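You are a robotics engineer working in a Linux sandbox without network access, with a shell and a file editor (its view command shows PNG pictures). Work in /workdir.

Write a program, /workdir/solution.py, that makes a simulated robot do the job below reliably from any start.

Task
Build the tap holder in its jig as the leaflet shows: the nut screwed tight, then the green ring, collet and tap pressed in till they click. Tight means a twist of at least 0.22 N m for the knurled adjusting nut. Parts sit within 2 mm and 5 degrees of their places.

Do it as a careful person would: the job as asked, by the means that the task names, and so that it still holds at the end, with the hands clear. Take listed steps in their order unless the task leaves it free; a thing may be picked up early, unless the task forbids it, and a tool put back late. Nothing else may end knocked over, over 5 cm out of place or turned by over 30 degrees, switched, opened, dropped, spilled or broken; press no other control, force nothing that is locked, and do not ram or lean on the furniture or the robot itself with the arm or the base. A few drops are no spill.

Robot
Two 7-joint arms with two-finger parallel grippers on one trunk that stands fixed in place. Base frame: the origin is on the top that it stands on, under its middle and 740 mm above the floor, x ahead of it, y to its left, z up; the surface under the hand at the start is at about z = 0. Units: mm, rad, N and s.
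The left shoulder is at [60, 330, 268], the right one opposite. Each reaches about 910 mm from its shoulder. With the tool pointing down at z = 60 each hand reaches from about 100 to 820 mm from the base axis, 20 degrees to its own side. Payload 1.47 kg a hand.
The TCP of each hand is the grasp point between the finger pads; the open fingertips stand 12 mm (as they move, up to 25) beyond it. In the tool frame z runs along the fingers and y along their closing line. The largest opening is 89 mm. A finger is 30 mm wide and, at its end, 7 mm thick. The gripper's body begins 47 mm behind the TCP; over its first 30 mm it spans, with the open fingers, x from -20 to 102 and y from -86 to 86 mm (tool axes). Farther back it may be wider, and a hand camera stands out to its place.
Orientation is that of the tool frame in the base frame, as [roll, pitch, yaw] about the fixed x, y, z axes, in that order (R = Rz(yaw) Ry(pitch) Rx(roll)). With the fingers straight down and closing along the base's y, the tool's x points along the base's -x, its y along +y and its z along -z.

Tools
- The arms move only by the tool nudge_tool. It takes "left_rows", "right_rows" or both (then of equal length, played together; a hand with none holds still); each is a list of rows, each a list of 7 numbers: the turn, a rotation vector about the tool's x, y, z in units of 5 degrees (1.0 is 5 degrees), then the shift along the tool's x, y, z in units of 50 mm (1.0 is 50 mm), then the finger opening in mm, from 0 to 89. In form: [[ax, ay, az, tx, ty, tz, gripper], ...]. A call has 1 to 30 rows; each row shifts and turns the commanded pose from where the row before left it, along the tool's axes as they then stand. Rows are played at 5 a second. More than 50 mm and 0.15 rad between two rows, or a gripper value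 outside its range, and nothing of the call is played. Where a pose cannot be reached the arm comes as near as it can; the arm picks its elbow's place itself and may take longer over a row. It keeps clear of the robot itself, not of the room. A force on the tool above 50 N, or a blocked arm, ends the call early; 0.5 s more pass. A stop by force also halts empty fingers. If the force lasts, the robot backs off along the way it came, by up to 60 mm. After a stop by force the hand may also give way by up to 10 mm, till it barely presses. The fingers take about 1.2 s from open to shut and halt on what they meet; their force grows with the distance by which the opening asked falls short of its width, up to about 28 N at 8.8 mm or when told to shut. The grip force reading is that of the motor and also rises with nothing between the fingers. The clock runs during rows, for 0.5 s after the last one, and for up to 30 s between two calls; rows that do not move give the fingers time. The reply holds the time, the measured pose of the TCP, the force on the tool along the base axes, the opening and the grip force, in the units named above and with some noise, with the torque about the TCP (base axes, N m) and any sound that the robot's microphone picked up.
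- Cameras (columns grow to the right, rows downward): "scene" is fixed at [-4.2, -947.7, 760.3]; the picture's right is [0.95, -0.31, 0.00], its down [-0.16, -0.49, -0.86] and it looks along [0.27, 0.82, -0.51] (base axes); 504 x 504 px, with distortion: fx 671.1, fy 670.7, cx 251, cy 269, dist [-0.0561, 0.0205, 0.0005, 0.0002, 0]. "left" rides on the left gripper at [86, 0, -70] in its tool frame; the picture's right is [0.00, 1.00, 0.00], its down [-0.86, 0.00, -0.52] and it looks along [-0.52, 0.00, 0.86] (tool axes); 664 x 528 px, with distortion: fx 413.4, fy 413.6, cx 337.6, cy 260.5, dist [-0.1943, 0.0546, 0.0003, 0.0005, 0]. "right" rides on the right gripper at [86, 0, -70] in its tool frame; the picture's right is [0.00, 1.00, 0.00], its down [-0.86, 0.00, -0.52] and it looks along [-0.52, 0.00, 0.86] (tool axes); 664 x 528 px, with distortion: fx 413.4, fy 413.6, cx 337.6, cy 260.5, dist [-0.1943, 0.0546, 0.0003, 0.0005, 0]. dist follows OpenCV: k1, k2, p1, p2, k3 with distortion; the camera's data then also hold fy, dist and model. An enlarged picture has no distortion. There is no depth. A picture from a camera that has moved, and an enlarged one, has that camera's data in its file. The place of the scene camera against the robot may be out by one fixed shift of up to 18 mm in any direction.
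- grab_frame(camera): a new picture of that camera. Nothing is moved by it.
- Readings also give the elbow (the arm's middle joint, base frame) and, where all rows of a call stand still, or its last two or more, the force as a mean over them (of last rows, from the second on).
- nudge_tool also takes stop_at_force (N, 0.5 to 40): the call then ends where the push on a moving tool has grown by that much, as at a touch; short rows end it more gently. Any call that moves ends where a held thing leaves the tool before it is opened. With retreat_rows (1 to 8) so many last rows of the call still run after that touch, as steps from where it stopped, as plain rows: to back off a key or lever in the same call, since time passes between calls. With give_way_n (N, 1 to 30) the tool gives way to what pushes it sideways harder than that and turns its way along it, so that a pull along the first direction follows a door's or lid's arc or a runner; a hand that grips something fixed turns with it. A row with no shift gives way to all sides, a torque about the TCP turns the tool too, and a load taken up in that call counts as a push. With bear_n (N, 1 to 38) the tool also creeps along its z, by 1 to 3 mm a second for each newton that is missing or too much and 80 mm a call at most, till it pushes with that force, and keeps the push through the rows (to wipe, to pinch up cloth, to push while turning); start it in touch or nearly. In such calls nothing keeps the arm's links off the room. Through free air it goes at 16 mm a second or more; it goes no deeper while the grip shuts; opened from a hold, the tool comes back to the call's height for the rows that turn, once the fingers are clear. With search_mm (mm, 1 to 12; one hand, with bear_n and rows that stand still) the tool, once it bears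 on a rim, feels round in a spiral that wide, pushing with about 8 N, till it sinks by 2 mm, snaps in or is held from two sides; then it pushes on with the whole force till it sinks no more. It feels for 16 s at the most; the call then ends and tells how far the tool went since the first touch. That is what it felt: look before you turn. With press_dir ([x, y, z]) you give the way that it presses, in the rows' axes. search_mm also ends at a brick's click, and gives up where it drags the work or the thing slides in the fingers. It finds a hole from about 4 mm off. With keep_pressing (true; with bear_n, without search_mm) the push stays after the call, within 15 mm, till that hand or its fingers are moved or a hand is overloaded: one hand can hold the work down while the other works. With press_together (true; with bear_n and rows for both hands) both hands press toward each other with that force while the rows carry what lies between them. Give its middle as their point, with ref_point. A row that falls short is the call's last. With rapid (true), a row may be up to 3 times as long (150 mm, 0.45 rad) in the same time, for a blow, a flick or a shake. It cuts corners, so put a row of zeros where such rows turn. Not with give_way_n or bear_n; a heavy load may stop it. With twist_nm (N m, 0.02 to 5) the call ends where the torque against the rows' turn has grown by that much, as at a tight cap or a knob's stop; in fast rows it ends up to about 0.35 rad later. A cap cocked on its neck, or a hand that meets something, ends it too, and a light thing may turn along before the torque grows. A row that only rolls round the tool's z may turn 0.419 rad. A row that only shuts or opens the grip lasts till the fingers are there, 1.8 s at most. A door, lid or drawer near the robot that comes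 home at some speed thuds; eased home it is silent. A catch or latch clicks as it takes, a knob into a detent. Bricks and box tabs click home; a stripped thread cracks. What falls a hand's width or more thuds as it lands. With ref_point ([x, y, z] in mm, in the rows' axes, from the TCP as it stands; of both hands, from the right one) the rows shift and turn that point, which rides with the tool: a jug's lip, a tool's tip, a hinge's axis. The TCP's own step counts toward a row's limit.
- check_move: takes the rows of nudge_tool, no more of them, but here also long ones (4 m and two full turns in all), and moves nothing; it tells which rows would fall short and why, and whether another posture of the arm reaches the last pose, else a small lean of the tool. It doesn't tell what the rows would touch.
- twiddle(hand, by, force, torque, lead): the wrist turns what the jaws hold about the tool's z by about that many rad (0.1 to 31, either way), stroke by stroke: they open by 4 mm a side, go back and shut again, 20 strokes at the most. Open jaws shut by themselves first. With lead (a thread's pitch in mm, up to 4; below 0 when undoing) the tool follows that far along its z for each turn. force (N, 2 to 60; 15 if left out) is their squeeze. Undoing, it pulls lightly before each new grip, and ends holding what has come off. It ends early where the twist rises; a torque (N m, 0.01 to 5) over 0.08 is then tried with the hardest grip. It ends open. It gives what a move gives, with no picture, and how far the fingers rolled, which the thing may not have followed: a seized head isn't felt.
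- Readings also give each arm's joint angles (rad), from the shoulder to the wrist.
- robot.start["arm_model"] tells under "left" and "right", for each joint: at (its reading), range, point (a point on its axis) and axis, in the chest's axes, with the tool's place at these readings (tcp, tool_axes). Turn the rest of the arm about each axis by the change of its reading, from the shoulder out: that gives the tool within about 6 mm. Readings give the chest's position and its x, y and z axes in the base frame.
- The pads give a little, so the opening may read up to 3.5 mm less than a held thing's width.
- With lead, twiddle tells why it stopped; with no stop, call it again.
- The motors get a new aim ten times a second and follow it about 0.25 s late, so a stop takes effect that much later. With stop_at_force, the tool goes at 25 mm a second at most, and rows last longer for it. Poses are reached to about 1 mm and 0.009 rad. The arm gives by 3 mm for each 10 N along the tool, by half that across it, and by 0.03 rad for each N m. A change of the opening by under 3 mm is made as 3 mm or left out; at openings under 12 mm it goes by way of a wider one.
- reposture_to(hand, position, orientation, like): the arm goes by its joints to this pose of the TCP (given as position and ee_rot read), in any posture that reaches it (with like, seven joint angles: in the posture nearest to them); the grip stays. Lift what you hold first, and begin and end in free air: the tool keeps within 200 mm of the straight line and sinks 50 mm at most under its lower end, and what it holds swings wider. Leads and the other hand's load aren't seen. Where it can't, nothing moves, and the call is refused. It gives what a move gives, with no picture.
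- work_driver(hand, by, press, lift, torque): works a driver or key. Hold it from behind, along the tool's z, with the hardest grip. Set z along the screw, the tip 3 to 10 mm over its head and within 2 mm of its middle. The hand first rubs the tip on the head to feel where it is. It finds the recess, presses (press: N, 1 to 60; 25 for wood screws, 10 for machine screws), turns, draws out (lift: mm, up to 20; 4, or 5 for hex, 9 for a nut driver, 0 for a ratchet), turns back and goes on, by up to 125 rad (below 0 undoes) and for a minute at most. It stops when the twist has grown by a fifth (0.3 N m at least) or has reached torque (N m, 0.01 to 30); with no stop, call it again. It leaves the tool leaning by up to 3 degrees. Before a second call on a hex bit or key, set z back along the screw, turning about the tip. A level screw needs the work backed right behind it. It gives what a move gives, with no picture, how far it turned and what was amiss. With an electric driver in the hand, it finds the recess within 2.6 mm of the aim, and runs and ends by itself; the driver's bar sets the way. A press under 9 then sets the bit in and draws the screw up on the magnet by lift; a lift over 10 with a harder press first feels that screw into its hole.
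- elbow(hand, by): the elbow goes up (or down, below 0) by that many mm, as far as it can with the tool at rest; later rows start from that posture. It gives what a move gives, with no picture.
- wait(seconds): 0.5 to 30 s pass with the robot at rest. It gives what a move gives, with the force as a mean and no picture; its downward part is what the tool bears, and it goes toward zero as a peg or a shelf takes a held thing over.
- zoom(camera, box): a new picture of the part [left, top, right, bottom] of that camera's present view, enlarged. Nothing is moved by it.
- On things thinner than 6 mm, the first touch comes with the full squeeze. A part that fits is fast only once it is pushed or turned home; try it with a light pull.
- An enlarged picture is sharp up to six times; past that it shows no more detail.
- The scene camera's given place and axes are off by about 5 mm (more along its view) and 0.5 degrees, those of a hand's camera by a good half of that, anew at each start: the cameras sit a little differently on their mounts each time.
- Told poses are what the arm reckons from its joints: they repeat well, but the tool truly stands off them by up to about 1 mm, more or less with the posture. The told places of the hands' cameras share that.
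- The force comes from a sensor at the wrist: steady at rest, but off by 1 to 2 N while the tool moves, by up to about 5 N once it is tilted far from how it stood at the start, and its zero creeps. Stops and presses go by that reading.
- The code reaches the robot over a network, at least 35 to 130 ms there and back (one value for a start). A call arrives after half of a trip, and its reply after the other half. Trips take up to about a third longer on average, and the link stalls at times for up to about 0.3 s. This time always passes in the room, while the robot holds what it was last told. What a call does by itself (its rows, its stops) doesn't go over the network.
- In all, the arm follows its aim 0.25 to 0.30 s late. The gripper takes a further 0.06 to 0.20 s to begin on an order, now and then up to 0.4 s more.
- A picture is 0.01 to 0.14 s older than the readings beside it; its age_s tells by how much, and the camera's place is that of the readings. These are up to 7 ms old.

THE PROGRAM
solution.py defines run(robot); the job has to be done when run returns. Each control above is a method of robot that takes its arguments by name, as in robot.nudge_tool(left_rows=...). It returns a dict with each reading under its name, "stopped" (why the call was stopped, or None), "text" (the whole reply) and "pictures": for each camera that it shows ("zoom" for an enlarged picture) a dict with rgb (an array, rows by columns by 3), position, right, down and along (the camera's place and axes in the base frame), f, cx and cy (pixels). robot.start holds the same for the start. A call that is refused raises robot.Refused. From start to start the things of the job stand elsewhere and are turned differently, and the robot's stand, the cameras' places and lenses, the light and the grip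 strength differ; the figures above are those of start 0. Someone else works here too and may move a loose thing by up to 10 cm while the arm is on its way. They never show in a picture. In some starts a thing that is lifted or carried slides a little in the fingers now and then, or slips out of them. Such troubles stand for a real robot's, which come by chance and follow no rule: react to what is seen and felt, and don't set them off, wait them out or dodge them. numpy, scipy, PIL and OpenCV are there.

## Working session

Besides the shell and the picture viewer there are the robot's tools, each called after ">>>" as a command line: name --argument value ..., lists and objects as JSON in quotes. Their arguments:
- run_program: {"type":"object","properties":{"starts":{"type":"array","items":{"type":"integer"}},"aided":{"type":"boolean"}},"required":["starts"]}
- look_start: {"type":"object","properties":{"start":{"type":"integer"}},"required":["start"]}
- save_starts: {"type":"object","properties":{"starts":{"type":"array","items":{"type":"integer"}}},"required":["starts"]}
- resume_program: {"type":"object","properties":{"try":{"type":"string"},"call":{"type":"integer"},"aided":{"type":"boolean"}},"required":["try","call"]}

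Start 0 reads:
clock: 0.0
left_position: [452.1, 410.5, 319.4]
left_ee_rot: [3.142, 0.0, -3.14]
left_wrist_force: [0.0, 0.0, 0.0]
left_torque: [0.0, 0.0, 0.0]
left_grip_width: 88.9
left_grasp_force: 0.0
left_joint angles: [-1.288, -0.468, 0.874, 2.042, 0.358, 1.422, 2.618]
left_elbow: [70.0, 220.8, 544.9]
right_position: [386.1, -65.3, 293.1]
right_ee_rot: [3.142, 0.002, -3.142]
right_wrist_force: [0.0, 0.0, 0.0]
right_torque: [0.0, 0.0, 0.0]
right_grip_width: 88.9
right_grasp_force: 0.1
right_joint angles: [0.656, -0.199, 0.024, 2.066, 0.003, 1.274, -2.464]
right_elbow: [53.9, -333.2, 565.9]
chest position: [-0.0, -0.0, 268.0]
chest axes: [[1.0, 0.0, 0.0], [0.0, 1.0, 0.0], [0.0, 0.0, 1.0]]
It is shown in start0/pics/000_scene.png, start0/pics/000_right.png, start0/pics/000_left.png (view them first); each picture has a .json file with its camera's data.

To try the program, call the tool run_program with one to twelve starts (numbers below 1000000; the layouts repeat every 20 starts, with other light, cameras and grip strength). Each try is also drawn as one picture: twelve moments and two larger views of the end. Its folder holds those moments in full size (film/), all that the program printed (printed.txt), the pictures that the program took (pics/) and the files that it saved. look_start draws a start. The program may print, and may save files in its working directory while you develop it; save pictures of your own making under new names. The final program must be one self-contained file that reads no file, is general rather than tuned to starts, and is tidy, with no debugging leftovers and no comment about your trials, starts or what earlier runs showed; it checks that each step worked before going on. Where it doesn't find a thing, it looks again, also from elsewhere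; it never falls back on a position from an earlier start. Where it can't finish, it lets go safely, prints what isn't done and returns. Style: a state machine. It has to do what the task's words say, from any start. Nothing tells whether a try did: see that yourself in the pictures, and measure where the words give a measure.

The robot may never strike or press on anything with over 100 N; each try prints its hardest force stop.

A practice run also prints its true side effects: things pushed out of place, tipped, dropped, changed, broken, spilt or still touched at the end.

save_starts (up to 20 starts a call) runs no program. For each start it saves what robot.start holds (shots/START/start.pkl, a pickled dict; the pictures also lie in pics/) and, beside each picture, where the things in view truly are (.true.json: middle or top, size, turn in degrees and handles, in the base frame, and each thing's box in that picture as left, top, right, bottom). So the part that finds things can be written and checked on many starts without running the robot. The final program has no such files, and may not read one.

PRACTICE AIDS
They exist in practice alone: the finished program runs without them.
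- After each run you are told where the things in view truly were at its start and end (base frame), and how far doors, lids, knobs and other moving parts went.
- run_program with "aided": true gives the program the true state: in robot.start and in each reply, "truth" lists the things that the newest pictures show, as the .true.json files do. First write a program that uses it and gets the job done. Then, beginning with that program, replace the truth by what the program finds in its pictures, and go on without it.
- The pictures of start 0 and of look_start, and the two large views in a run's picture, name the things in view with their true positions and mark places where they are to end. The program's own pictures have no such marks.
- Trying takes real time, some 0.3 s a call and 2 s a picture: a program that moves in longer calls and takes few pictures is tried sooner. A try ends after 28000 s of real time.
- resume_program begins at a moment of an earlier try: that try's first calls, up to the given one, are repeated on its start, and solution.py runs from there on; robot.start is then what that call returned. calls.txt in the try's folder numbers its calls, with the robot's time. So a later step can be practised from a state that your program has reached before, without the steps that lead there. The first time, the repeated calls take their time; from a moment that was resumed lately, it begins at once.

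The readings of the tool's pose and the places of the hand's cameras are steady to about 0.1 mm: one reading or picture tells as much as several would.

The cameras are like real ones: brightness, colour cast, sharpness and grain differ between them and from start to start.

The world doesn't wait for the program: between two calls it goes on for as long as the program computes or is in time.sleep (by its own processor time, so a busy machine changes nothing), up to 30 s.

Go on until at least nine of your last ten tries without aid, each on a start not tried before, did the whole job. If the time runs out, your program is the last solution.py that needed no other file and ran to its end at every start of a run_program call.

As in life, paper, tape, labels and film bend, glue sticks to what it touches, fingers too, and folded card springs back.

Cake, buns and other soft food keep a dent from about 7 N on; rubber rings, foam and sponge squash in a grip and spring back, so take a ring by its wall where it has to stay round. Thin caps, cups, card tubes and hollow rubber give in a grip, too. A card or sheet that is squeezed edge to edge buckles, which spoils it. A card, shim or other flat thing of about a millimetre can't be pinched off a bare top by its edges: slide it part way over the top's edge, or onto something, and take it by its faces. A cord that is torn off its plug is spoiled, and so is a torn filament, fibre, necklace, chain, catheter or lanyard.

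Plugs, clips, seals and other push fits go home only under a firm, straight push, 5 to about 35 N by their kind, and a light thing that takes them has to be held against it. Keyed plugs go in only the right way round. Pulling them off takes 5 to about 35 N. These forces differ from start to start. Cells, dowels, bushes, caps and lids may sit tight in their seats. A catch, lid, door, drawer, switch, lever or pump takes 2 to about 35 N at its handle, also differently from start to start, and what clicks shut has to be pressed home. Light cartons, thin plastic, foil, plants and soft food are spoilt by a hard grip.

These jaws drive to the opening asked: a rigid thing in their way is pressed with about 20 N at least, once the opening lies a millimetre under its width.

```bash
cd /workdir; ls -laR . | head -50; cat start0/pics/*.json; nproc; python3 -V
```

```text
.:
total 16
drwxr-xr-x  4 agent agent 4096 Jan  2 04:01 .
drwxr-xr-x 22 root  root  4096 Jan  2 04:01 ..
drwxr-xr-x  2 agent agent 4096 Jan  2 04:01 pics
drwxr-xr-x  3 agent agent 4096 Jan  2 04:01 start0

./pics:
total 8
drwxr-xr-x 2 agent agent 4096 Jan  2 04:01 .
drwxr-xr-x 4 agent agent 4096 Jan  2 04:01 ..

./start0:
total 12
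drwxr-xr-x 3 agent agent 4096 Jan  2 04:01 .
drwxr-xr-x 4 agent agent 4096 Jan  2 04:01 ..
drwxr-xr-x 2 agent agent 4096 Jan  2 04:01 pics

./start0/pics:
total 1324
drwxr-xr-x 2 agent agent   4096 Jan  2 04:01 .
drwxr-xr-x 3 agent agent   4096 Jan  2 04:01 ..
-rw-r--r-- 1 agent agent    269 Jan  1  1970 000_left.json
-rw-r--r-- 1 agent agent 535744 Jan  1  1970 000_left.png
-rw-r--r-- 1 agent agent    269 Jan  1  1970 000_right.json
-rw-r--r-- 1 agent agent 427407 Jan  1  1970 000_right.png
-rw-r--r-- 1 agent agent    272 Jan  1  1970 000_scene.json
-rw-r--r-- 1 agent agent 365810 Jan  1  1970 000_scene.png
{"position": [365.8, 411.4, 389.6], "right": [-0.0013, 1.0, -0.0008], "down": [0.8565, 0.0015, 0.5162], "along": [0.5162, -0.0, -0.8565], "f": 413.4, "cx": 337.6, "cy": 260.5, "fy": 413.6, "dist": [-0.1943, 0.0546, 0.0003, 0.0005, 0], "model": "radial", "age_s": 0.084}{"position": [300.4, -65.5, 363.3], "right": [-0.001, 1.0, -0.0003], "down": [0.8562, 0.001, 0.5166], "along": [0.5166, 0.0002, -0.8562], "f": 413.4, "cx": 337.6, "cy": 260.5, "fy": 413.6, "dist": [-0.1943, 0.0546, 0.0003, 0.0005, 0], "model": "radial", "age_s": 0.085}{"position": [-4.2, -947.7, 760.3], "right": [0.951, -0.3091, 0.0], "down": [-0.1578, -0.4855, -0.8599], "along": [0.2658, 0.8177, -0.5105], "f": 671.1, "cx": 251.0, "cy": 269.0, "fy": 670.7, "dist": [-0.0561, 0.0205, 0.0005, 0.0002, 0], "model": "radial", "age_s": 0.066}2
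Python 3.13.15
```

View /workdir/start0/pics/000_scene.png

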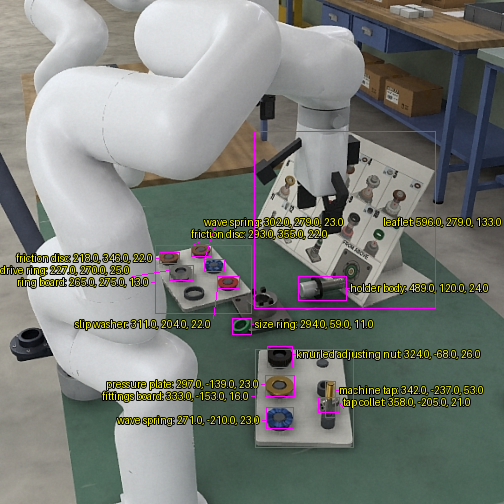

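View /workdir/start0/pics/000_right.png

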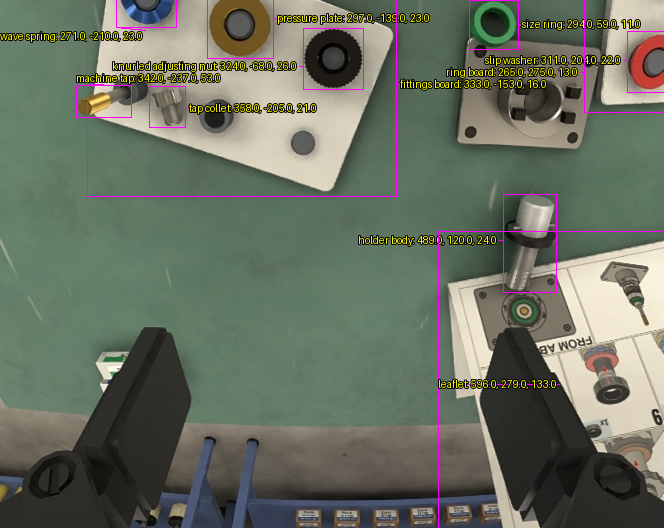

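View /workdir/start0/pics/000_left.png

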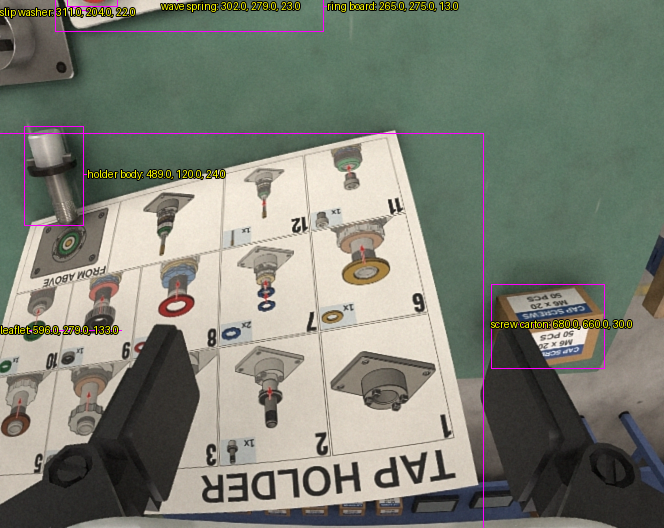

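>>> save_starts --starts '[0,1,2,3,4,5,6,7,8,9,10,11,12,13,14,15,16,17,18,19]'

```text
shots/0: start.pkl, pics/000_scene.true.json, pics/000_right.true.json, pics/000_left.true.json
shots/1: start.pkl, pics/000_scene.true.json, pics/000_right.true.json, pics/000_left.true.json
shots/2: start.pkl, pics/000_scene.true.json, pics/000_right.true.json, pics/000_left.true.json
shots/3: start.pkl, pics/000_scene.true.json, pics/000_right.true.json, pics/000_left.true.json
shots/4: start.pkl, pics/000_scene.true.json, pics/000_right.true.json, pics/000_left.true.json
shots/5: start.pkl, pics/000_scene.true.json, pics/000_right.true.json, pics/000_left.true.json
shots/6: start.pkl, pics/000_scene.true.json, pics/000_right.true.json, pics/000_left.true.json
shots/7: start.pkl, pics/000_scene.true.json, pics/000_right.true.json, pics/000_left.true.json
shots/8: start.pkl, pics/000_scene.true.json, pics/000_right.true.json, pics/000_left.true.json
shots/9: start.pkl, pics/000_scene.true.json, pics/000_right.true.json, pics/000_left.true.json
shots/10: start.pkl, pics/000_scene.true.json, pics/000_right.true.json, pics/000_left.true.json
shots/11: start.pkl, pics/000_scene.true.json, pics/000_right.true.json, pics/000_left.true.json
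shots/12: start.pkl, pics/000_scene.true.json, pics/000_right.true.json, pics/000_left.true.json
shots/13: start.pkl, pics/000_scene.true.json, pics/000_right.true.json, pics/000_left.true.json
shots/14: start.pkl, pics/000_scene.true.json, pics/000_right.true.json, pics/000_left.true.json
shots/15: start.pkl, pics/000_scene.true.json, pics/000_right.true.json, pics/000_left.true.json
shots/16: start.pkl, pics/000_scene.true.json, pics/000_right.true.json, pics/000_left.true.json
shots/17: start.pkl, pics/000_scene.true.json, pics/000_right.true.json, pics/000_left.true.json
shots/18: start.pkl, pics/000_scene.true.json, pics/000_right.true.json, pics/000_left.true.json
shots/19: start.pkl, pics/000_scene.true.json, pics/000_right.true.json, pics/000_left.true.json
```

>>> look_start --start 1

```text
clock: 0.0
left_position: [501.5, 25.6, 310.9]
left_ee_rot: [3.14, 0.0, -3.141]
left_wrist_force: [0.0, 0.0, 0.0]
left_torque: [0.0, 0.0, 0.0]
left_grip_width: 88.9
left_grasp_force: 0.0
left_joint angles: [0.253, 0.215, 0.401, 1.555, -0.086, 1.389, -2.48]
left_elbow: [161.0, 282.9, 544.0]
right_position: [418.8, -401.4, 297.7]
right_ee_rot: [3.141, 0.0, 3.141]
right_wrist_force: [0.0, 0.0, 0.0]
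right_torque: [0.0, 0.0, 0.0]
right_grip_width: 88.9
right_grasp_force: 0.1
right_joint angles: [-1.07, -0.531, 0.698, 2.206, 0.339, 1.37, 2.628]
right_elbow: [35.1, -214.0, 540.9]
chest position: [-0.1, -0.0, 268.0]
chest axes: [[1.0, 0.0, 0.0], [0.0, 1.0, 0.0], [0.0, 0.0, 1.0]]
pictures: runs/002_start1/pics/000_scene.png, runs/002_start1/pics/000_right.png, runs/002_start1/pics/000_left.png
```

```bash
cd /workdir; ls . shots/0 shots/0/pics runs/*; cat shots/0/pics/000_scene.true.json; echo; python3 -c "
import pickle
d=pickle.load(open('shots/0/start.pkl','rb'))
for k,v in d.items():
    if k!='pictures': print(k,':',v)
for k,v in d['pictures'].items(): print(k,{a:(b if a!='rgb' else b.shape) for a,b in v.items()})
"
```

```text
.:
pics
runs
shots
start0

runs/002_start1:
pics

shots/0:
pics
start.pkl

shots/0/pics:
000_left.json
000_left.png
000_left.true.json
000_right.json
000_right.png
000_right.true.json
000_scene.json
000_scene.png
000_scene.true.json
{"time_s": 0.0, "things": [{"name": "holder body", "centre": [489.0, 120.0, 24.0], "size": [49.0, 49.0, 96.0], "yaw": 89.0, "tilt": 90, "foot_top_z": [-5.0, 53.0], "box": [298, 276, 346, 300]}, {"name": "friction disc", "centre": [293.0, 355.0, 22.0], "size": [44.0, 44.0, 4.0], "yaw": -83.0, "tilt": 0, "foot_top_z": [20.0, 24.0], "box": [191, 245, 211, 256]}, {"name": "drive ring", "centre": [227.0, 270.0, 25.0], "size": [49.0, 49.0, 9.0], "yaw": -83.0, "tilt": 0, "foot_top_z": [20.0, 29.0], "box": [169, 265, 193, 280]}, {"name": "friction disc", "centre": [218.0, 346.0, 22.0], "size": [44.0, 44.0, 4.0], "yaw": -83.0, "tilt": 0, "foot_top_z": [20.0, 24.0], "box": [159, 252, 179, 263]}, {"name": "pressure plate", "centre": [297.0, -139.0, 23.0], "size": [47.0, 47.0, 5.0], "yaw": -111.0, "tilt": 0, "foot_top_z": [20.0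, 25.0], "box": [265, 375, 294, 396]}, {"name": "wave spring", "centre": [302.0, 279.0, 23.0], "size": [42.0, 42.0, 5.0], "yaw": -83.0, "tilt": 0, "foot_top_z": [20.0, 25.0], "box": [204, 259, 224, 271]}, {"name": "wave spring", "centre": [271.0, -210.0, 23.0], "size": [42.0, 42.0, 5.0], "yaw": -111.0, "tilt": 0, "foot_top_z": [20.0, 25.0], "box": [266, 407, 293, 428]}, {"name": "slip washer", "centre": [311.0, 204.0, 22.0], "size": [44.0, 44.0, 3.0], "yaw": -83.0, "tilt": 0, "foot_top_z": [20.0, 23.0], "box": [217, 276, 239, 288]}, {"name": "knurled adjusting nut", "centre": [324.0, -68.0, 26.0], "size": [44.0, 44.0, 12.0], "yaw": -111.0, "tilt": 0, "foot_top_z": [20.0, 32.0], "box": [267, 346, 292, 367]}, {"name": "size ring", "centre": [294.0, 59.0, 11.0], "size": [35.0, 35.0, 10.0], "yaw": 108.0, "tilt": 22, "foot_top_z": [-2.0, 24.0], "box": [232, 318, 251, 334]}, {"name": "tap collet", "centre": [358.0, -205.0, 21.0], "size": [22.0, 22.0, 29.0], "yaw": 9.0, "tilt": 90, "foot_top_z": [10.0, 32.0], "box": [318, 397, 339, 412]}, {"name": "machine tap", "centre": [342.0, -237.0, 53.0], "size": [12.0, 12.0, 85.0], "yaw": -111.0, "tilt": 0, "foot_top_z": [10.0, 95.0], "box": [325, 381, 335, 417]}, {"name": "fittings board", "centre": [333.0, -153.0, 16.0], "size": [230.0, 150.0, 32.0], "yaw": -111.0, "tilt": 0, "foot_top_z": [0.0, 32.0], "box": [255, 349, 353, 447]}, {"name": "leaflet", "centre": [596.0, 279.0, 133.0], "size": [420.0, 193.0, 265.0], "yaw": -78.0, "tilt": 0, "foot_top_z": [0.0, 265.0], "box": [254, 131, 435, 308]}, {"name": "ring board", "centre": [265.0, 275.0, 13.0], "size": [230.0, 150.0, 25.0], "yaw": -83.0, "tilt": 0, "foot_top_z": [0.0, 25.0], "box": [155, 245, 251, 313]}, {"name": "screw carton", "centre": [680.0, 660.0, 30.0], "size": [110.0, 70.0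, 60.0], "yaw": -82.0, "tilt": 0, "foot_top_z": [0.0, 60.0]}]}
stopped : None
text : clock: 0.0
left_position: [452.1, 410.5, 319.4]
left_ee_rot: [3.142, 0.0, -3.14]
left_wrist_force: [0.0, 0.0, 0.0]
left_torque: [0.0, 0.0, 0.0]
left_grip_width: 88.9
left_grasp_force: 0.0
left_joint angles: [-1.288, -0.468, 0.874, 2.042, 0.358, 1.422, 2.618]
left_elbow: [70.0, 220.8, 544.9]
right_position: [386.1, -65.3, 293.1]
right_ee_rot: [3.142, 0.002, -3.142]
right_wrist_force: [0.0, 0.0, 0.0]
right_torque: [0.0, 0.0, 0.0]
right_grip_width: 88.9
right_grasp_force: 0.1
right_joint angles: [0.656, -0.199, 0.024, 2.066, 0.003, 1.274, -2.464]
right_elbow: [53.9, -333.2, 565.9]
chest position: [-0.0, -0.0, 268.0]
chest axes: [[1.0, 0.0, 0.0], [0.0, 1.0, 0.0], [0.0, 0.0, 1.0]]
clock : 0.0
left_position : [452.1, 410.5, 319.4]
left_ee_rot : [3.142, 0.0, -3.14]
left_wrist_force : [0.0, 0.0, 0.0]
left_torque : [0.0, 0.0, 0.0]
left_grip_width : 88.9
left_grasp_force : 0.0
left_joint angles : [-1.288, -0.468, 0.874, 2.042, 0.358, 1.422, 2.618]
left_elbow : [70.0, 220.8, 544.9]
right_position : [386.1, -65.3, 293.1]
right_ee_rot : [3.142, 0.002, -3.142]
right_wrist_force : [0.0, 0.0, 0.0]
right_torque : [0.0, 0.0, 0.0]
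right_grip_width : 88.9
right_grasp_force : 0.1
right_joint angles : [0.656, -0.199, 0.024, 2.066, 0.003, 1.274, -2.464]
right_elbow : [53.9, -333.2, 565.9]
chest position : [-0.0, -0.0, 268.0]
chest axes : [[1.0, 0.0, 0.0], [0.0, 1.0, 0.0], [0.0, 0.0, 1.0]]
arm_model : {'left': {'at': [-1.2884, -0.46688, 0.87493, 2.04134, 0.35744, 1.42227, 2.61799], 'range': [[-3.05433, 3.05433], [-2.02458, 2.05949], [-3.05433, 3.05433], [-0.05236, 3.15905], [-3.05433, 3.05433], [-1.65806, 3.10669], [-3.05433, 3.05433]], 'point': [[60.0, 330.0, 0.0], [60.0, 330.0, 0.0], [23.3, 203.3, 261.7], [70.3, 221.0, 276.8], [386.4, 372.6, 298.1], [386.4, 372.6, 298.1], [452.2, 410.6, 201.1]], 'axis': [[0.0, 0.0, -1.0], [-0.9604, 0.2786, 0.0], [0.1254, 0.4323, -0.893], [-0.4248, 0.8368, 0.3455], [-0.856, -0.4954, 0.1476], [-0.501, 0.8654, -0.0007], [-0.0007, 0.0004, 1.0]], 'slides': [False, False, False, False, False, False, False], 'tcp': [452.3, 410.6, 51.3], 'tool_axes': [[-1.0, -0.0012, -0.0007], [-0.0012, 1.0, -0.0004], [0.0007, -0.0004, -1.0]]}, 'right': {'at': [0.65572, -0.19949, 0.02409, 2.0663, 0.00419, 1.27339, -2.46423], 'range': [[-3.05433, 3.05433], [-2.02458, 2.05949], [-3.05433, 3.05433], [-0.05236, 3.15905], [-3.05433, 3.05433], [-1.65806, 3.10669], [-3.05433, 3.05433]], 'point': [[60.0, -330.0, 0.0], [60.0, -330.0, 0.0], [14.0, -365.4, 287.2], [54.0, -333.0, 297.6], [326.5, -113.1, 271.9], [326.5, -113.1, 271.9], [385.8, -65.4, 175.0]], 'axis': [[0.0, 0.0, 1.0], [-0.6098, 0.7926, 0.0], [-0.1571, -0.1209, 0.9802], [-0.6283, 0.7779, -0.0048], [0.745, 0.5999, -0.2917], [-0.6274, 0.7787, -0.0007], [0.0015, 0.0003, -1.0]], 'slides': [False, False, False, False, False, False, False], 'tcp': [386.0, -65.3, 25.2], 'tool_axes': [[-1.0, -0.0008, -0.0015], [-0.0008, 1.0, 0.0003], [0.0015, 0.0003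, -1.0]]}}
scene {'position': array([  -4.2, -947.7,  760.3]), 'right': array([ 0.951 , -0.3091,  0.    ]), 'down': array([-0.1578, -0.4855, -0.8599]), 'along': array([ 0.2658,  0.8177, -0.5105]), 'f': 671.1, 'cx': 251.0, 'cy': 269.0, 'fy': 670.7, 'dist': array([-0.0561,  0.0205,  0.0005,  0.0002,  0.    ]), 'model': 'radial', 'age_s': 0.066, 'rgb': (504, 504, 3)}
right {'position': array([300.4, -65.5, 363.3]), 'right': array([-1.e-03,  1.e+00, -3.e-04]), 'down': array([0.8562, 0.001 , 0.5166]), 'along': array([ 5.166e-01,  2.000e-04, -8.562e-01]), 'f': 413.4, 'cx': 337.6, 'cy': 260.5, 'fy': 413.6, 'dist': array([-0.1943,  0.0546,  0.0003,  0.0005,  0.    ]), 'model': 'radial', 'age_s': 0.085, 'rgb': (528, 664, 3)}
left {'position': array([365.8, 411.4, 389.6]), 'right': array([-1.3e-03,  1.0e+00, -8.0e-04]), 'down': array([0.8565, 0.0015, 0.5162]), 'along': array([ 0.5162, -0.    , -0.8565]), 'f': 413.4, 'cx': 337.6, 'cy': 260.5, 'fy': 413.6, 'dist': array([-0.1943,  0.0546,  0.0003,  0.0005,  0.    ]), 'model': 'radial', 'age_s': 0.084, 'rgb': (528, 664, 3)}
```

View /workdir/runs/002_start1/pics/000_scene.png

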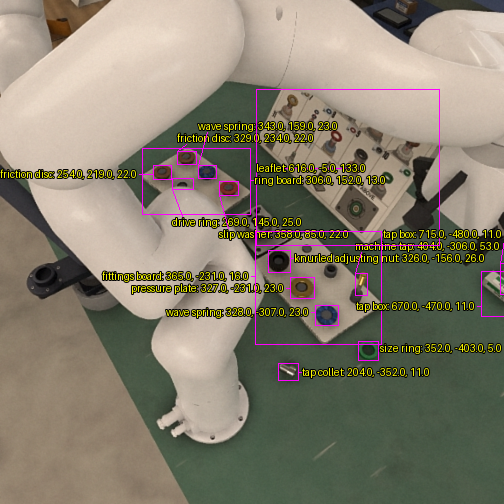

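```bash
cd /workdir; mkdir -p view; cat > tools_truth.py <<'E'
import json,glob
def truth(s):
    seen={}
    for c in ('scene','left','right'):
        for t in json.load(open(f'shots/{s}/pics/000_{c}.true.json'))['things']:
            t=dict(t); t.pop('box',None)
            seen[(t['name'],tuple(t['centre']))]=t
    return list(seen.values())
E
python3 -c "
from tools_truth import *
import pickle
for s in range(20):
    d=pickle.load(open(f'shots/{s}/start.pkl','rb'))
    print('==',s,d['left_position'],d['right_position'],d['chest position'],d['pictures']['scene']['position'])
    for t in sorted(truth(s),key=lambda t:t['name']):
        if t['name'] in ('screw carton','tap box'): continue
        print('  ',t['name'],[int(x) for x in t['centre']],t['yaw'],t['tilt'],{k:v for k,v in t.items() if k not in('name','centre','size','yaw','tilt','foot_top_z')} or '')
" > view/truth.txt; head -90 view/truth.txt; python3 -c "
from PIL import Image
for k in range(2):
    M=Image.new('RGB',(504*4,504*3))
    for i in range(10):
        s=k*10+i
        M.paste(Image.open(f'shots/{s}/pics/000_scene.png'),(504*(i%4),504*(i//4)))
    M.save(f'view/scenes{k}.png')
"
```

```text
== 0 [452.1, 410.5, 319.4] [386.1, -65.3, 293.1] [-0.0, -0.0, 268.0] [  -4.2 -947.7  760.3]
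   drive ring [227, 270, 25] -83.0 0 
   fittings board [333, -153, 16] -111.0 0 
   friction disc [293, 355, 22] -83.0 0 
   friction disc [218, 346, 22] -83.0 0 
   holder body [489, 120, 24] 89.0 90 
   knurled adjusting nut [324, -68, 26] -111.0 0 
   leaflet [596, 279, 133] -78.0 0 
   machine tap [342, -237, 53] -111.0 0 
   pressure plate [297, -139, 23] -111.0 0 
   ring board [265, 275, 13] -83.0 0 
   size ring [294, 59, 11] 108.0 22 
   slip washer [311, 204, 22] -83.0 0 
   tap collet [358, -205, 21] 9.0 90 
   wave spring [302, 279, 23] -83.0 0 
   wave spring [271, -210, 23] -111.0 0 
== 1 [501.5, 25.6, 310.9] [418.8, -401.4, 297.7] [-0.1, -0.0, 268.0] [ -30.8 -575.3  790.7]
   drive ring [269, 145, 25] -79.0 0 
   fittings board [365, -231, 16] -89.0 0 
   friction disc [329, 234, 22] -79.0 0 
   friction disc [254, 219, 22] -79.0 0 
   knurled adjusting nut [326, -156, 26] -89.0 0 
   leaflet [616, -5, 133] -90.0 0 
   machine tap [404, -306, 53] -89.0 0 
   pressure plate [327, -231, 23] -89.0 0 
   ring board [306, 152, 13] -79.0 0 
   size ring [352, -403, 5] -80.0 0 
   slip washer [358, 85, 22] -79.0 0 
   tap collet [204, -352, 11] 116.0 90 
   wave spring [343, 159, 23] -79.0 0 
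   wave spring [328, -307, 23] -89.0 0 
== 2 [385.6, 69.6, 314.0] [471.4, -409.3, 321.8] [-0.1, 0.1, 267.8] [ -23.8  167.1 1000.4]
   drive ring [269, 144, 25] -78.0 0 
   friction disc [328, 233, 22] -78.0 0 
   friction disc [254, 218, 22] -78.0 0 
   holder body [137, 107, 48] 16.0 0 
   knurled adjusting nut [205, -243, 26] -93.0 0 
   leaflet [540, -76, 133] -91.0 0 
   machine tap [274, -398, 53] -93.0 0 
   pressure plate [201, -319, 23] -93.0 0 
   ring board [306, 151, 13] -78.0 0 
   size ring [393, -122, 5] 61.0 0 
   slip washer [359, 85, 22] -78.0 0 
   tap collet [303, -431, 20] 131.0 77 
   wave spring [343, 159, 23] -78.0 0 
   wave spring [198, -395, 23] -93.0 0 
== 3 [422.6, 326.7, 269.4] [389.9, -36.6, 287.6] [0.0, 0.0, 268.1] [  155.6 -1020.6   795.6]
   drive ring [355, 299, 25] -90.0 0 
   fittings board [268, -181, 16] -75.0 0 
   friction disc [431, 375, 22] -90.0 0 
   friction disc [355, 375, 22] -90.0 0 
   holder body [168, 168, 48] -26.0 0 
   knurled adjusting nut [212, -117, 26] -75.0 0 
   leaflet [635, 170, 133] -77.0 0 
   machine tap [324, -245, 53] -75.0 0 
   pressure plate [231, -191, 23] -75.0 0 
   ring board [393, 299, 13] -90.0 0 
   size ring [227, 47, 5] -85.0 0 
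   slip washer [430, 223, 22] -90.0 0 
   tap collet [256, -72, 21] 151.0 90 
   wave spring [431, 299, 23] -90.0 0 
   wave spring [251, -264, 23] -75.0 0 
== 4 [371.9, 121.5, 328.2] [365.2, -141.2, 354.8] [0.0, 0.1, 267.9] [-203.6  362.   775.3]
   drive ring [350, 179, 25] -88.0 0 
   fittings board [340, -215, 16] -90.0 0 
   friction disc [423, 257, 22] -88.0 0 
   friction disc [347, 254, 22] -88.0 0 
   holder body [202, 169, 48] -51.0 0 
   knurled adjusting nut [302, -139, 26] -90.0 0 
   leaflet [610, 63, 133] -84.0 0 
   machine tap [378, -291, 53] -90.0 0 
   pressure plate [302, -215, 23] -90.0 0 
   ring board [388, 180, 13] -88.0 0 
   size ring [486, -238, 5] 75.0 0 
   slip washer [429, 105, 22] -88.0 0 
   tap collet [233, -242, 11] -27.0 90 
   wave spring [426, 181, 23] -88.0 0 
   wave spring [302, -291, 23] -90.0 0 
== 5 [389.5, 36.4, 297.6] [361.6, -288.3, 342.8] [0.1, -0.1, 268.0] [-191.5 -456.   844.1]
   drive ring [190, 171, 25] -102.0 0 
   fittings board [231, -224, 16] -99.0 0 
   friction disc [280, 229, 22] -102.0 0 
   friction disc [206, 245, 22] -102.0 0 
   holder body [211, -32, 48] 33.0 0 
   knurled adjusting nut [206, -143, 26] -99.0 0 
   leaflet [494, 230, 133] -83.0 0 
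   machine tap [256, -305, 53] -99.0 0 
   pressure plate [193, -218, 23] -99.0 0 
   ring board [227, 163, 13] -102.0 0 
   size ring [405, -223, 5] -168.0 0 
```

View /workdir/view/scenes0.png

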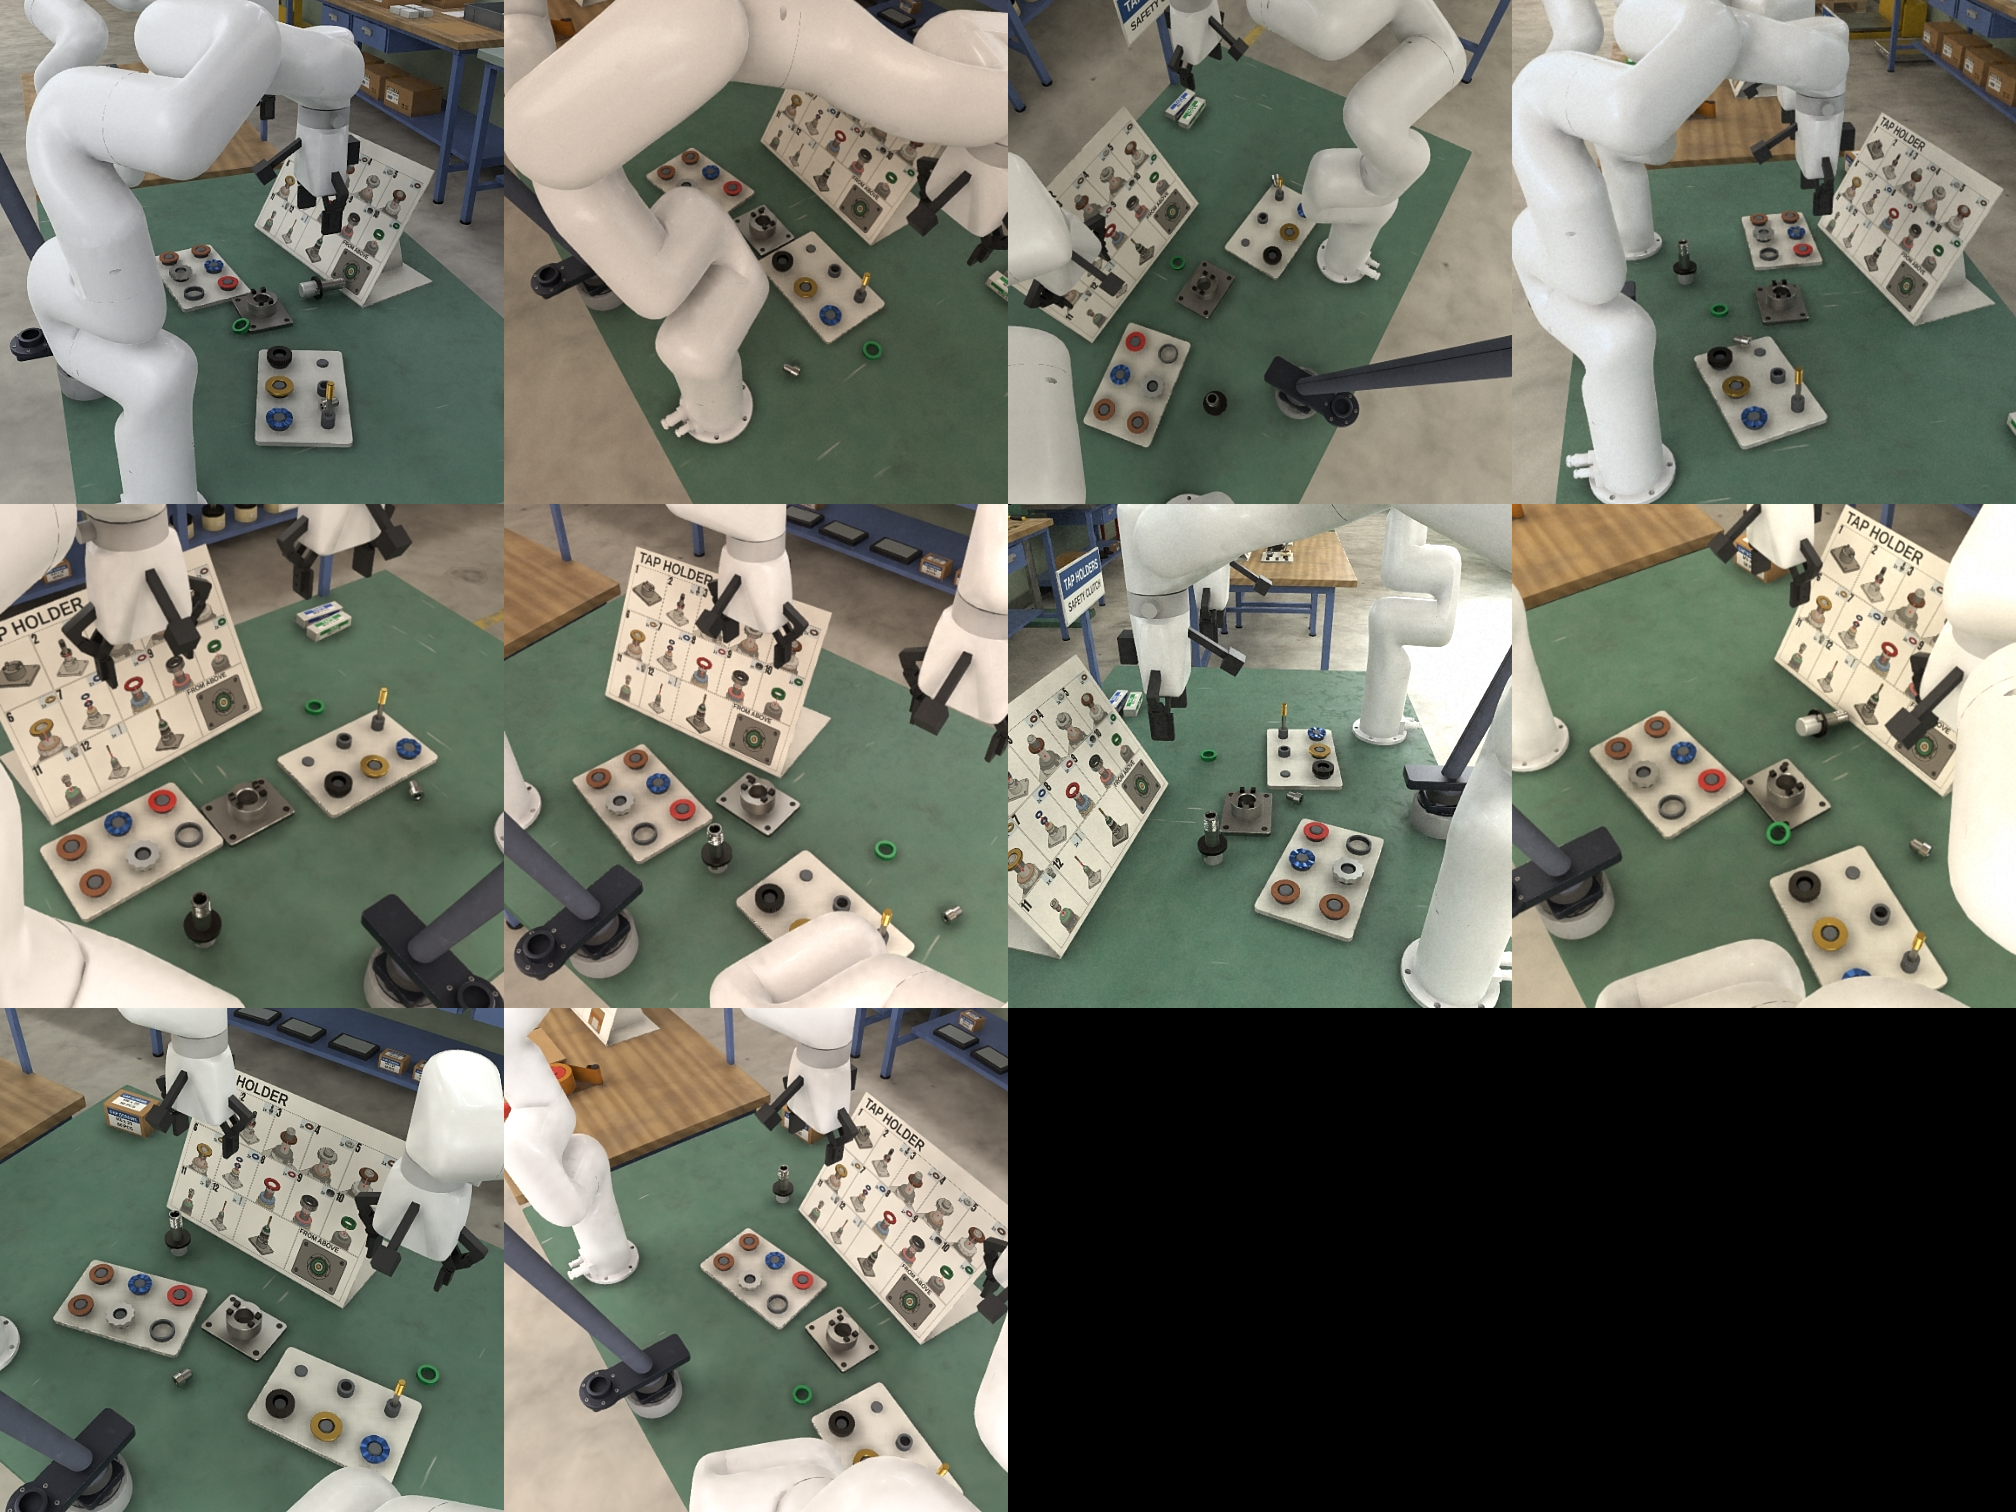

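View /workdir/view/scenes1.png

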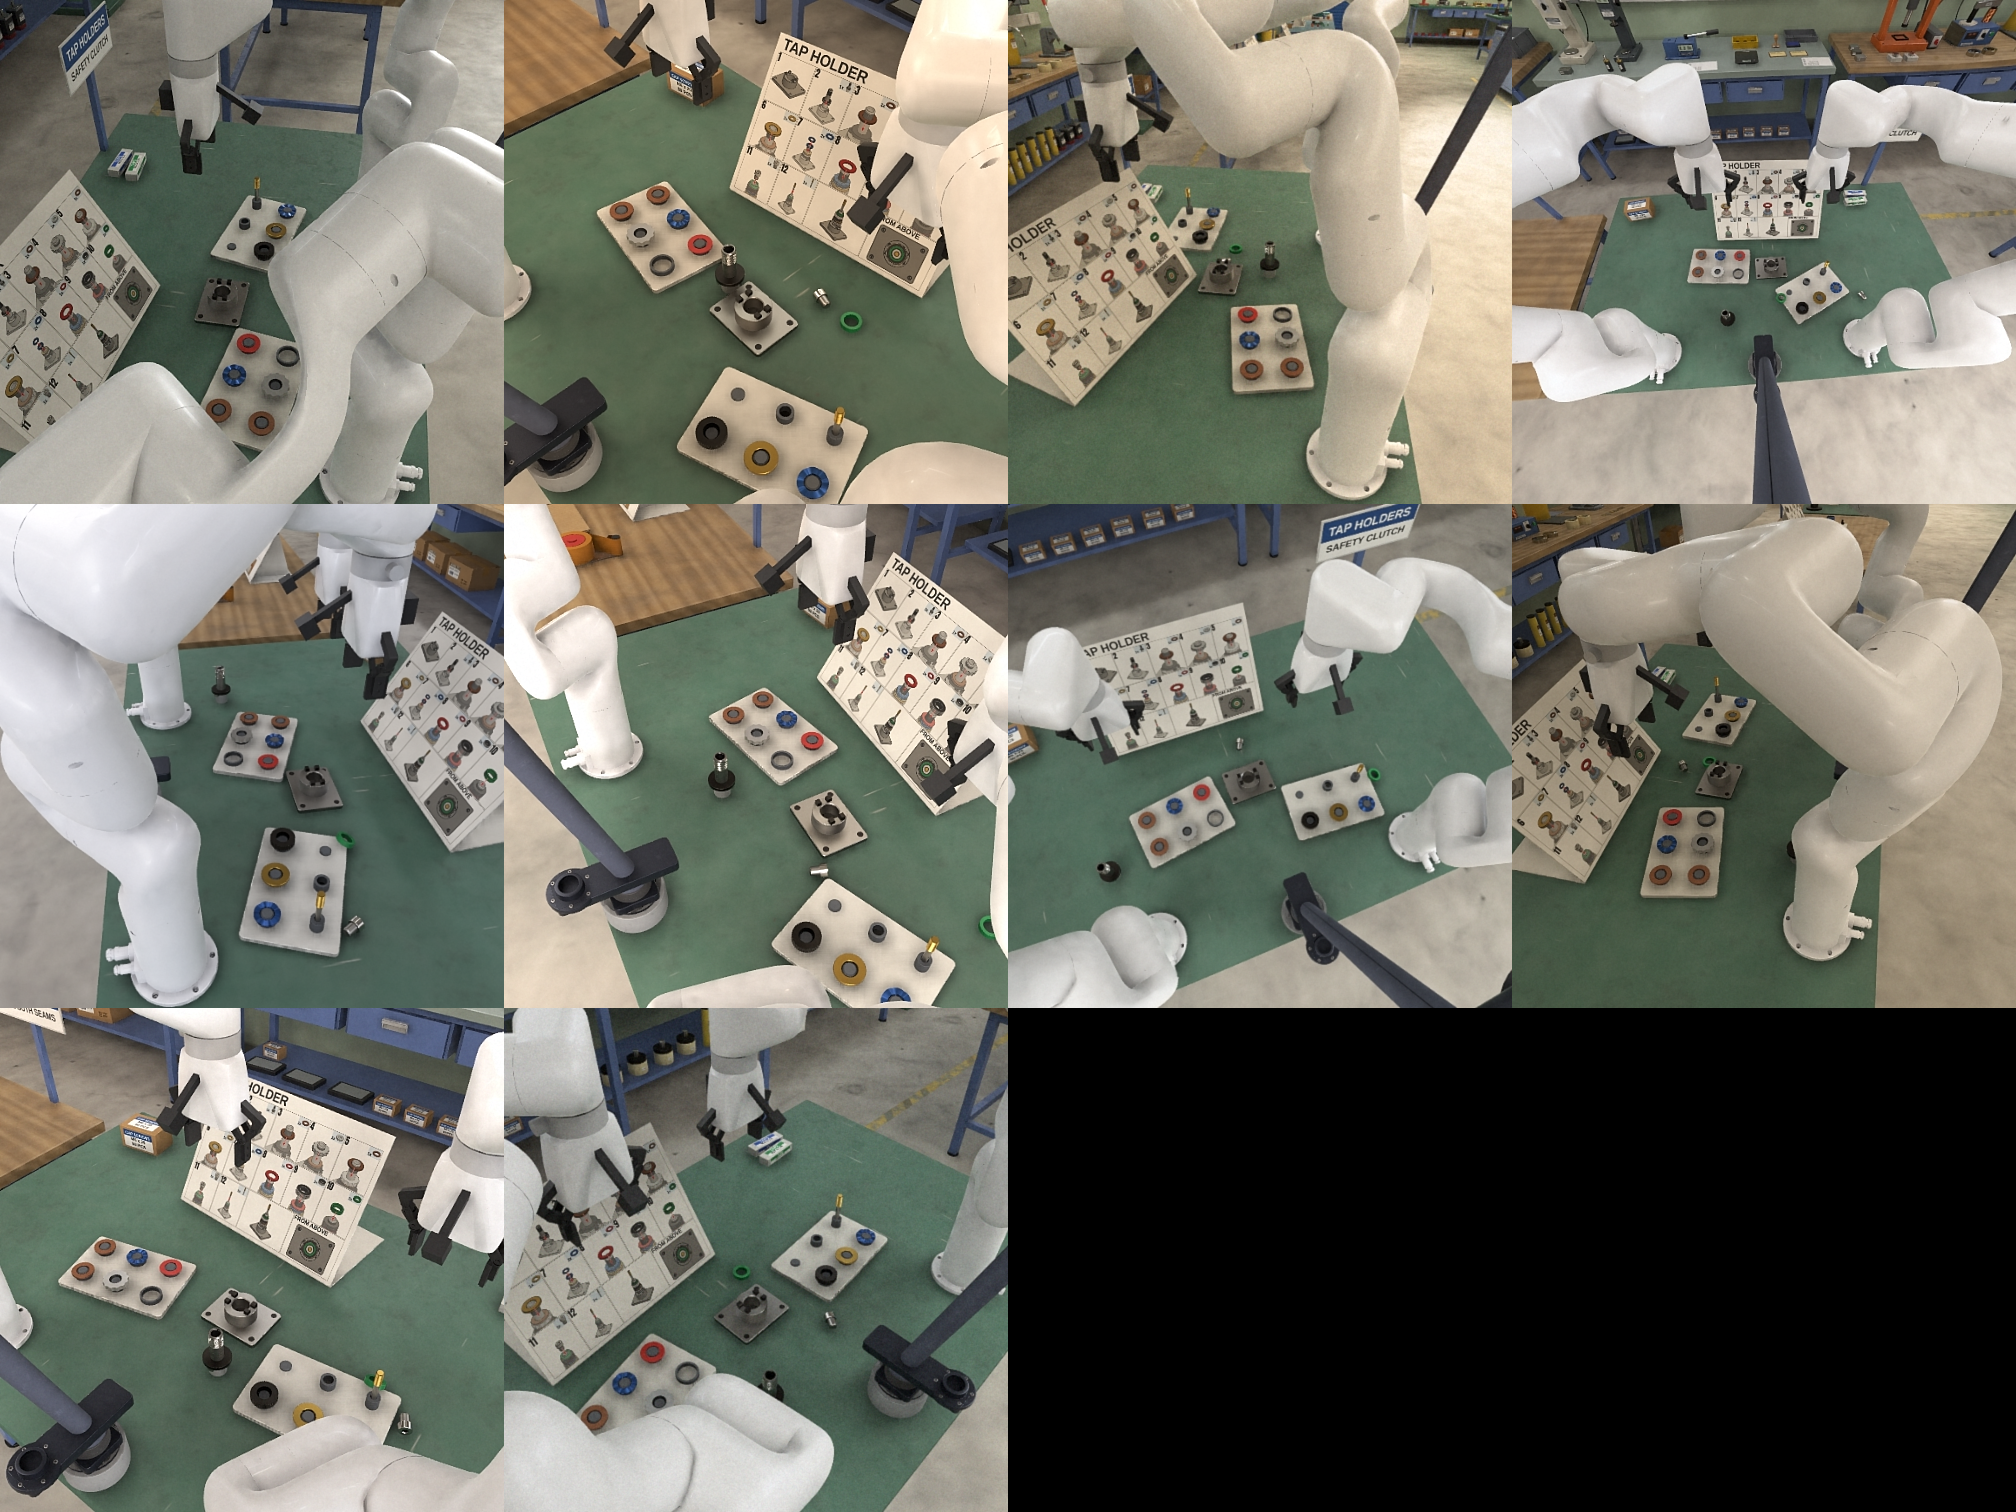

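```bash
cd /workdir; python3 -c "
from tools_truth import *
import pickle
for s in range(20):
    T=truth(s)
    o=[]
    for n in ['holder body','size ring','tap collet','ring board','fittings board','leaflet']:
        c=[t for t in T if t['name']==n]
        o.append(n[:6]+' '+(' '.join(str(int(x)) for x in c[0]['centre'])+' y%d t%d'%(c[0]['yaw'],c[0]['tilt']) if c else '?'))
    print(s,' | '.join(o))
names=set()
for s in range(20):
    for t in truth(s): names.add((t['name'],tuple(t['size']),tuple(t.keys())))
for n in sorted(names): print(n)
"
```

```text
0 holder 489 120 24 y89 t90 | size r 294 59 11 y108 t22 | tap co 358 -205 21 y9 t90 | ring b 265 275 13 y-83 t0 | fittin 333 -153 16 y-111 t0 | leafle 596 279 133 y-78 t0
1 holder ? | size r 352 -403 5 y-80 t0 | tap co 204 -352 11 y116 t90 | ring b 306 152 13 y-79 t0 | fittin 365 -231 16 y-89 t0 | leafle 616 -5 133 y-90 t0
2 holder 137 107 48 y16 t0 | size r 393 -122 5 y61 t0 | tap co 303 -431 20 y131 t77 | ring b 306 151 13 y-78 t0 | fittin ? | leafle 540 -76 133 y-91 t0
3 holder 168 168 48 y-26 t0 | size r 227 47 5 y-85 t0 | tap co 256 -72 21 y151 t90 | ring b 393 299 13 y-90 t0 | fittin 268 -181 16 y-75 t0 | leafle 635 170 133 y-77 t0
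4 holder 202 169 48 y-51 t0 | size r 486 -238 5 y75 t0 | tap co 233 -242 11 y-27 t90 | ring b 388 180 13 y-88 t0 | fittin 340 -215 16 y-90 t0 | leafle 610 63 133 y-84 t0
5 holder 211 -32 48 y33 t0 | size r 405 -223 5 y-168 t0 | tap co 365 -365 11 y-18 t90 | ring b 227 163 13 y-102 t0 | fittin 231 -224 16 y-99 t0 | leafle 494 230 133 y-83 t0
6 holder 398 121 48 y-120 t0 | size r 447 -195 5 y46 t0 | tap co 263 -45 11 y-118 t90 | ring b 216 147 13 y-110 t0 | fittin 246 -201 16 y-88 t0 | leafle 642 107 133 y-99 t0
7 holder 486 84 22 y-64 t103 | size r 297 -58 11 y45 t21 | tap co 453 -193 11 y106 t90 | ring b 218 150 13 y-84 t0 | fittin 294 -240 16 y-100 t0 | leafle 633 79 133 y-86 t0
8 holder 425 207 48 y-4 t0 | size r 446 -295 5 y-156 t0 | tap co 211 17 11 y-14 t90 | ring b 272 185 13 y-73 t0 | fittin 302 -208 16 y-82 t0 | leafle 590 92 133 y-92 t0
9 holder 479 278 48 y-81 t0 | size r 218 -153 5 y-131 t0 | tap co 437 -416 11 y178 t90 | ring b 310 112 13 y-77 t0 | fittin 266 -320 16 y-95 t0 | leafle 573 12 133 y-92 t0
10 holder 371 359 48 y-82 t0 | size r ? | tap co ? | ring b 252 188 13 y-99 t0 | fittin 311 -226 16 y-102 t0 | leafle 609 174 133 y-97 t0
11 holder 366 76 48 y-14 t0 | size r 461 -112 5 y70 t0 | tap co 455 -53 11 y-105 t90 | ring b 352 251 13 y-98 t0 | fittin 229 -175 16 y-69 t0 | leafle 648 65 133 y-81 t0
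12 holder 234 -136 48 y-149 t0 | size r 338 -234 5 y-132 t0 | tap co 350 -151 20 y-91 t77 | ring b ? | fittin 478 -330 16 y-91 t0 | leafle 567 67 133 y-106 t0
13 holder 151 111 48 y1 t0 | size r 219 -75 15 y-37 t0 | tap co 206 -369 11 y-153 t90 | ring b 373 147 13 y-96 t0 | fittin 240 -192 16 y-63 t0 | leafle 585 -55 133 y-93 t0
14 holder 204 376 48 y49 t0 | size r 370 -149 13 y55 t31 | tap co 329 -320 11 y-149 t90 | ring b 265 169 13 y-111 t0 | fittin 266 -225 16 y-111 t0 | leafle 633 16 133 y-87 t0
15 holder 216 149 48 y-48 t0 | size r 470 -283 5 y-75 t0 | tap co 284 -79 10 y-108 t78 | ring b 365 240 13 y-78 t0 | fittin 270 -231 16 y-66 t0 | leafle 627 139 133 y-91 t0
16 holder 247 388 48 y75 t0 | size r 244 -312 10 y-151 t19 | tap co 456 -15 11 y149 t90 | ring b 313 194 13 y-82 t0 | fittin 222 -180 16 y-95 t0 | leafle 639 90 133 y-92 t0
17 holder 121 189 48 y-66 t0 | size r 392 -47 15 y58 t0 | tap co 453 -18 11 y131 t90 | ring b 357 219 13 y-77 t0 | fittin 427 -254 16 y-94 t0 | leafle 630 139 133 y-88 t0
18 holder 236 -39 48 y10 t0 | size r 363 -265 13 y-169 t32 | tap co 324 -338 11 y28 t90 | ring b 303 243 13 y-76 t0 | fittin 276 -210 16 y-82 t0 | leafle 628 111 133 y-95 t0
19 holder 142 171 48 y67 t0 | size r 390 -12 5 y-147 t0 | tap co 175 -37 11 y146 t90 | ring b 303 312 13 y-78 t0 | fittin 293 -185 16 y-86 t0 | leafle 548 205 133 y-86 t0
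('drive ring', (49.0, 49.0, 9.0), ('name', 'centre', 'size', 'yaw', 'tilt', 'foot_top_z'))
('fittings board', (230.0, 150.0, 32.0), ('name', 'centre', 'size', 'yaw', 'tilt', 'foot_top_z'))
('friction disc', (44.0, 44.0, 4.0), ('name', 'centre', 'size', 'yaw', 'tilt', 'foot_top_z'))
('holder body', (49.0, 49.0, 96.0), ('name', 'centre', 'size', 'yaw', 'tilt', 'foot_top_z'))
('knurled adjusting nut', (44.0, 44.0, 12.0), ('name', 'centre', 'size', 'yaw', 'tilt', 'foot_top_z'))
('leaflet', (420.0, 193.0, 265.0), ('name', 'centre', 'size', 'yaw', 'tilt', 'foot_top_z'))
('machine tap', (12.0, 12.0, 85.0), ('name', 'centre', 'size', 'yaw', 'tilt', 'foot_top_z'))
('pressure plate', (47.0, 47.0, 5.0), ('name', 'centre', 'size', 'yaw', 'tilt', 'foot_top_z'))
('ring board', (230.0, 150.0, 25.0), ('name', 'centre', 'size', 'yaw', 'tilt', 'foot_top_z'))
('screw carton', (110.0, 70.0, 60.0), ('name', 'centre', 'size', 'yaw', 'tilt', 'foot_top_z'))
('size ring', (35.0, 35.0, 10.0), ('name', 'centre', 'size', 'yaw', 'tilt', 'foot_top_z'))
('slip washer', (44.0, 44.0, 3.0), ('name', 'centre', 'size', 'yaw', 'tilt', 'foot_top_z'))
('tap box', (100.0, 30.0, 22.0), ('name', 'centre', 'size', 'yaw', 'tilt', 'foot_top_z'))
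('tap collet', (22.0, 22.0, 29.0), ('name', 'centre', 'size', 'yaw', 'tilt', 'foot_top_z'))
('wave spring', (42.0, 42.0, 5.0), ('name', 'centre', 'size', 'yaw', 'tilt', 'foot_top_z'))
```

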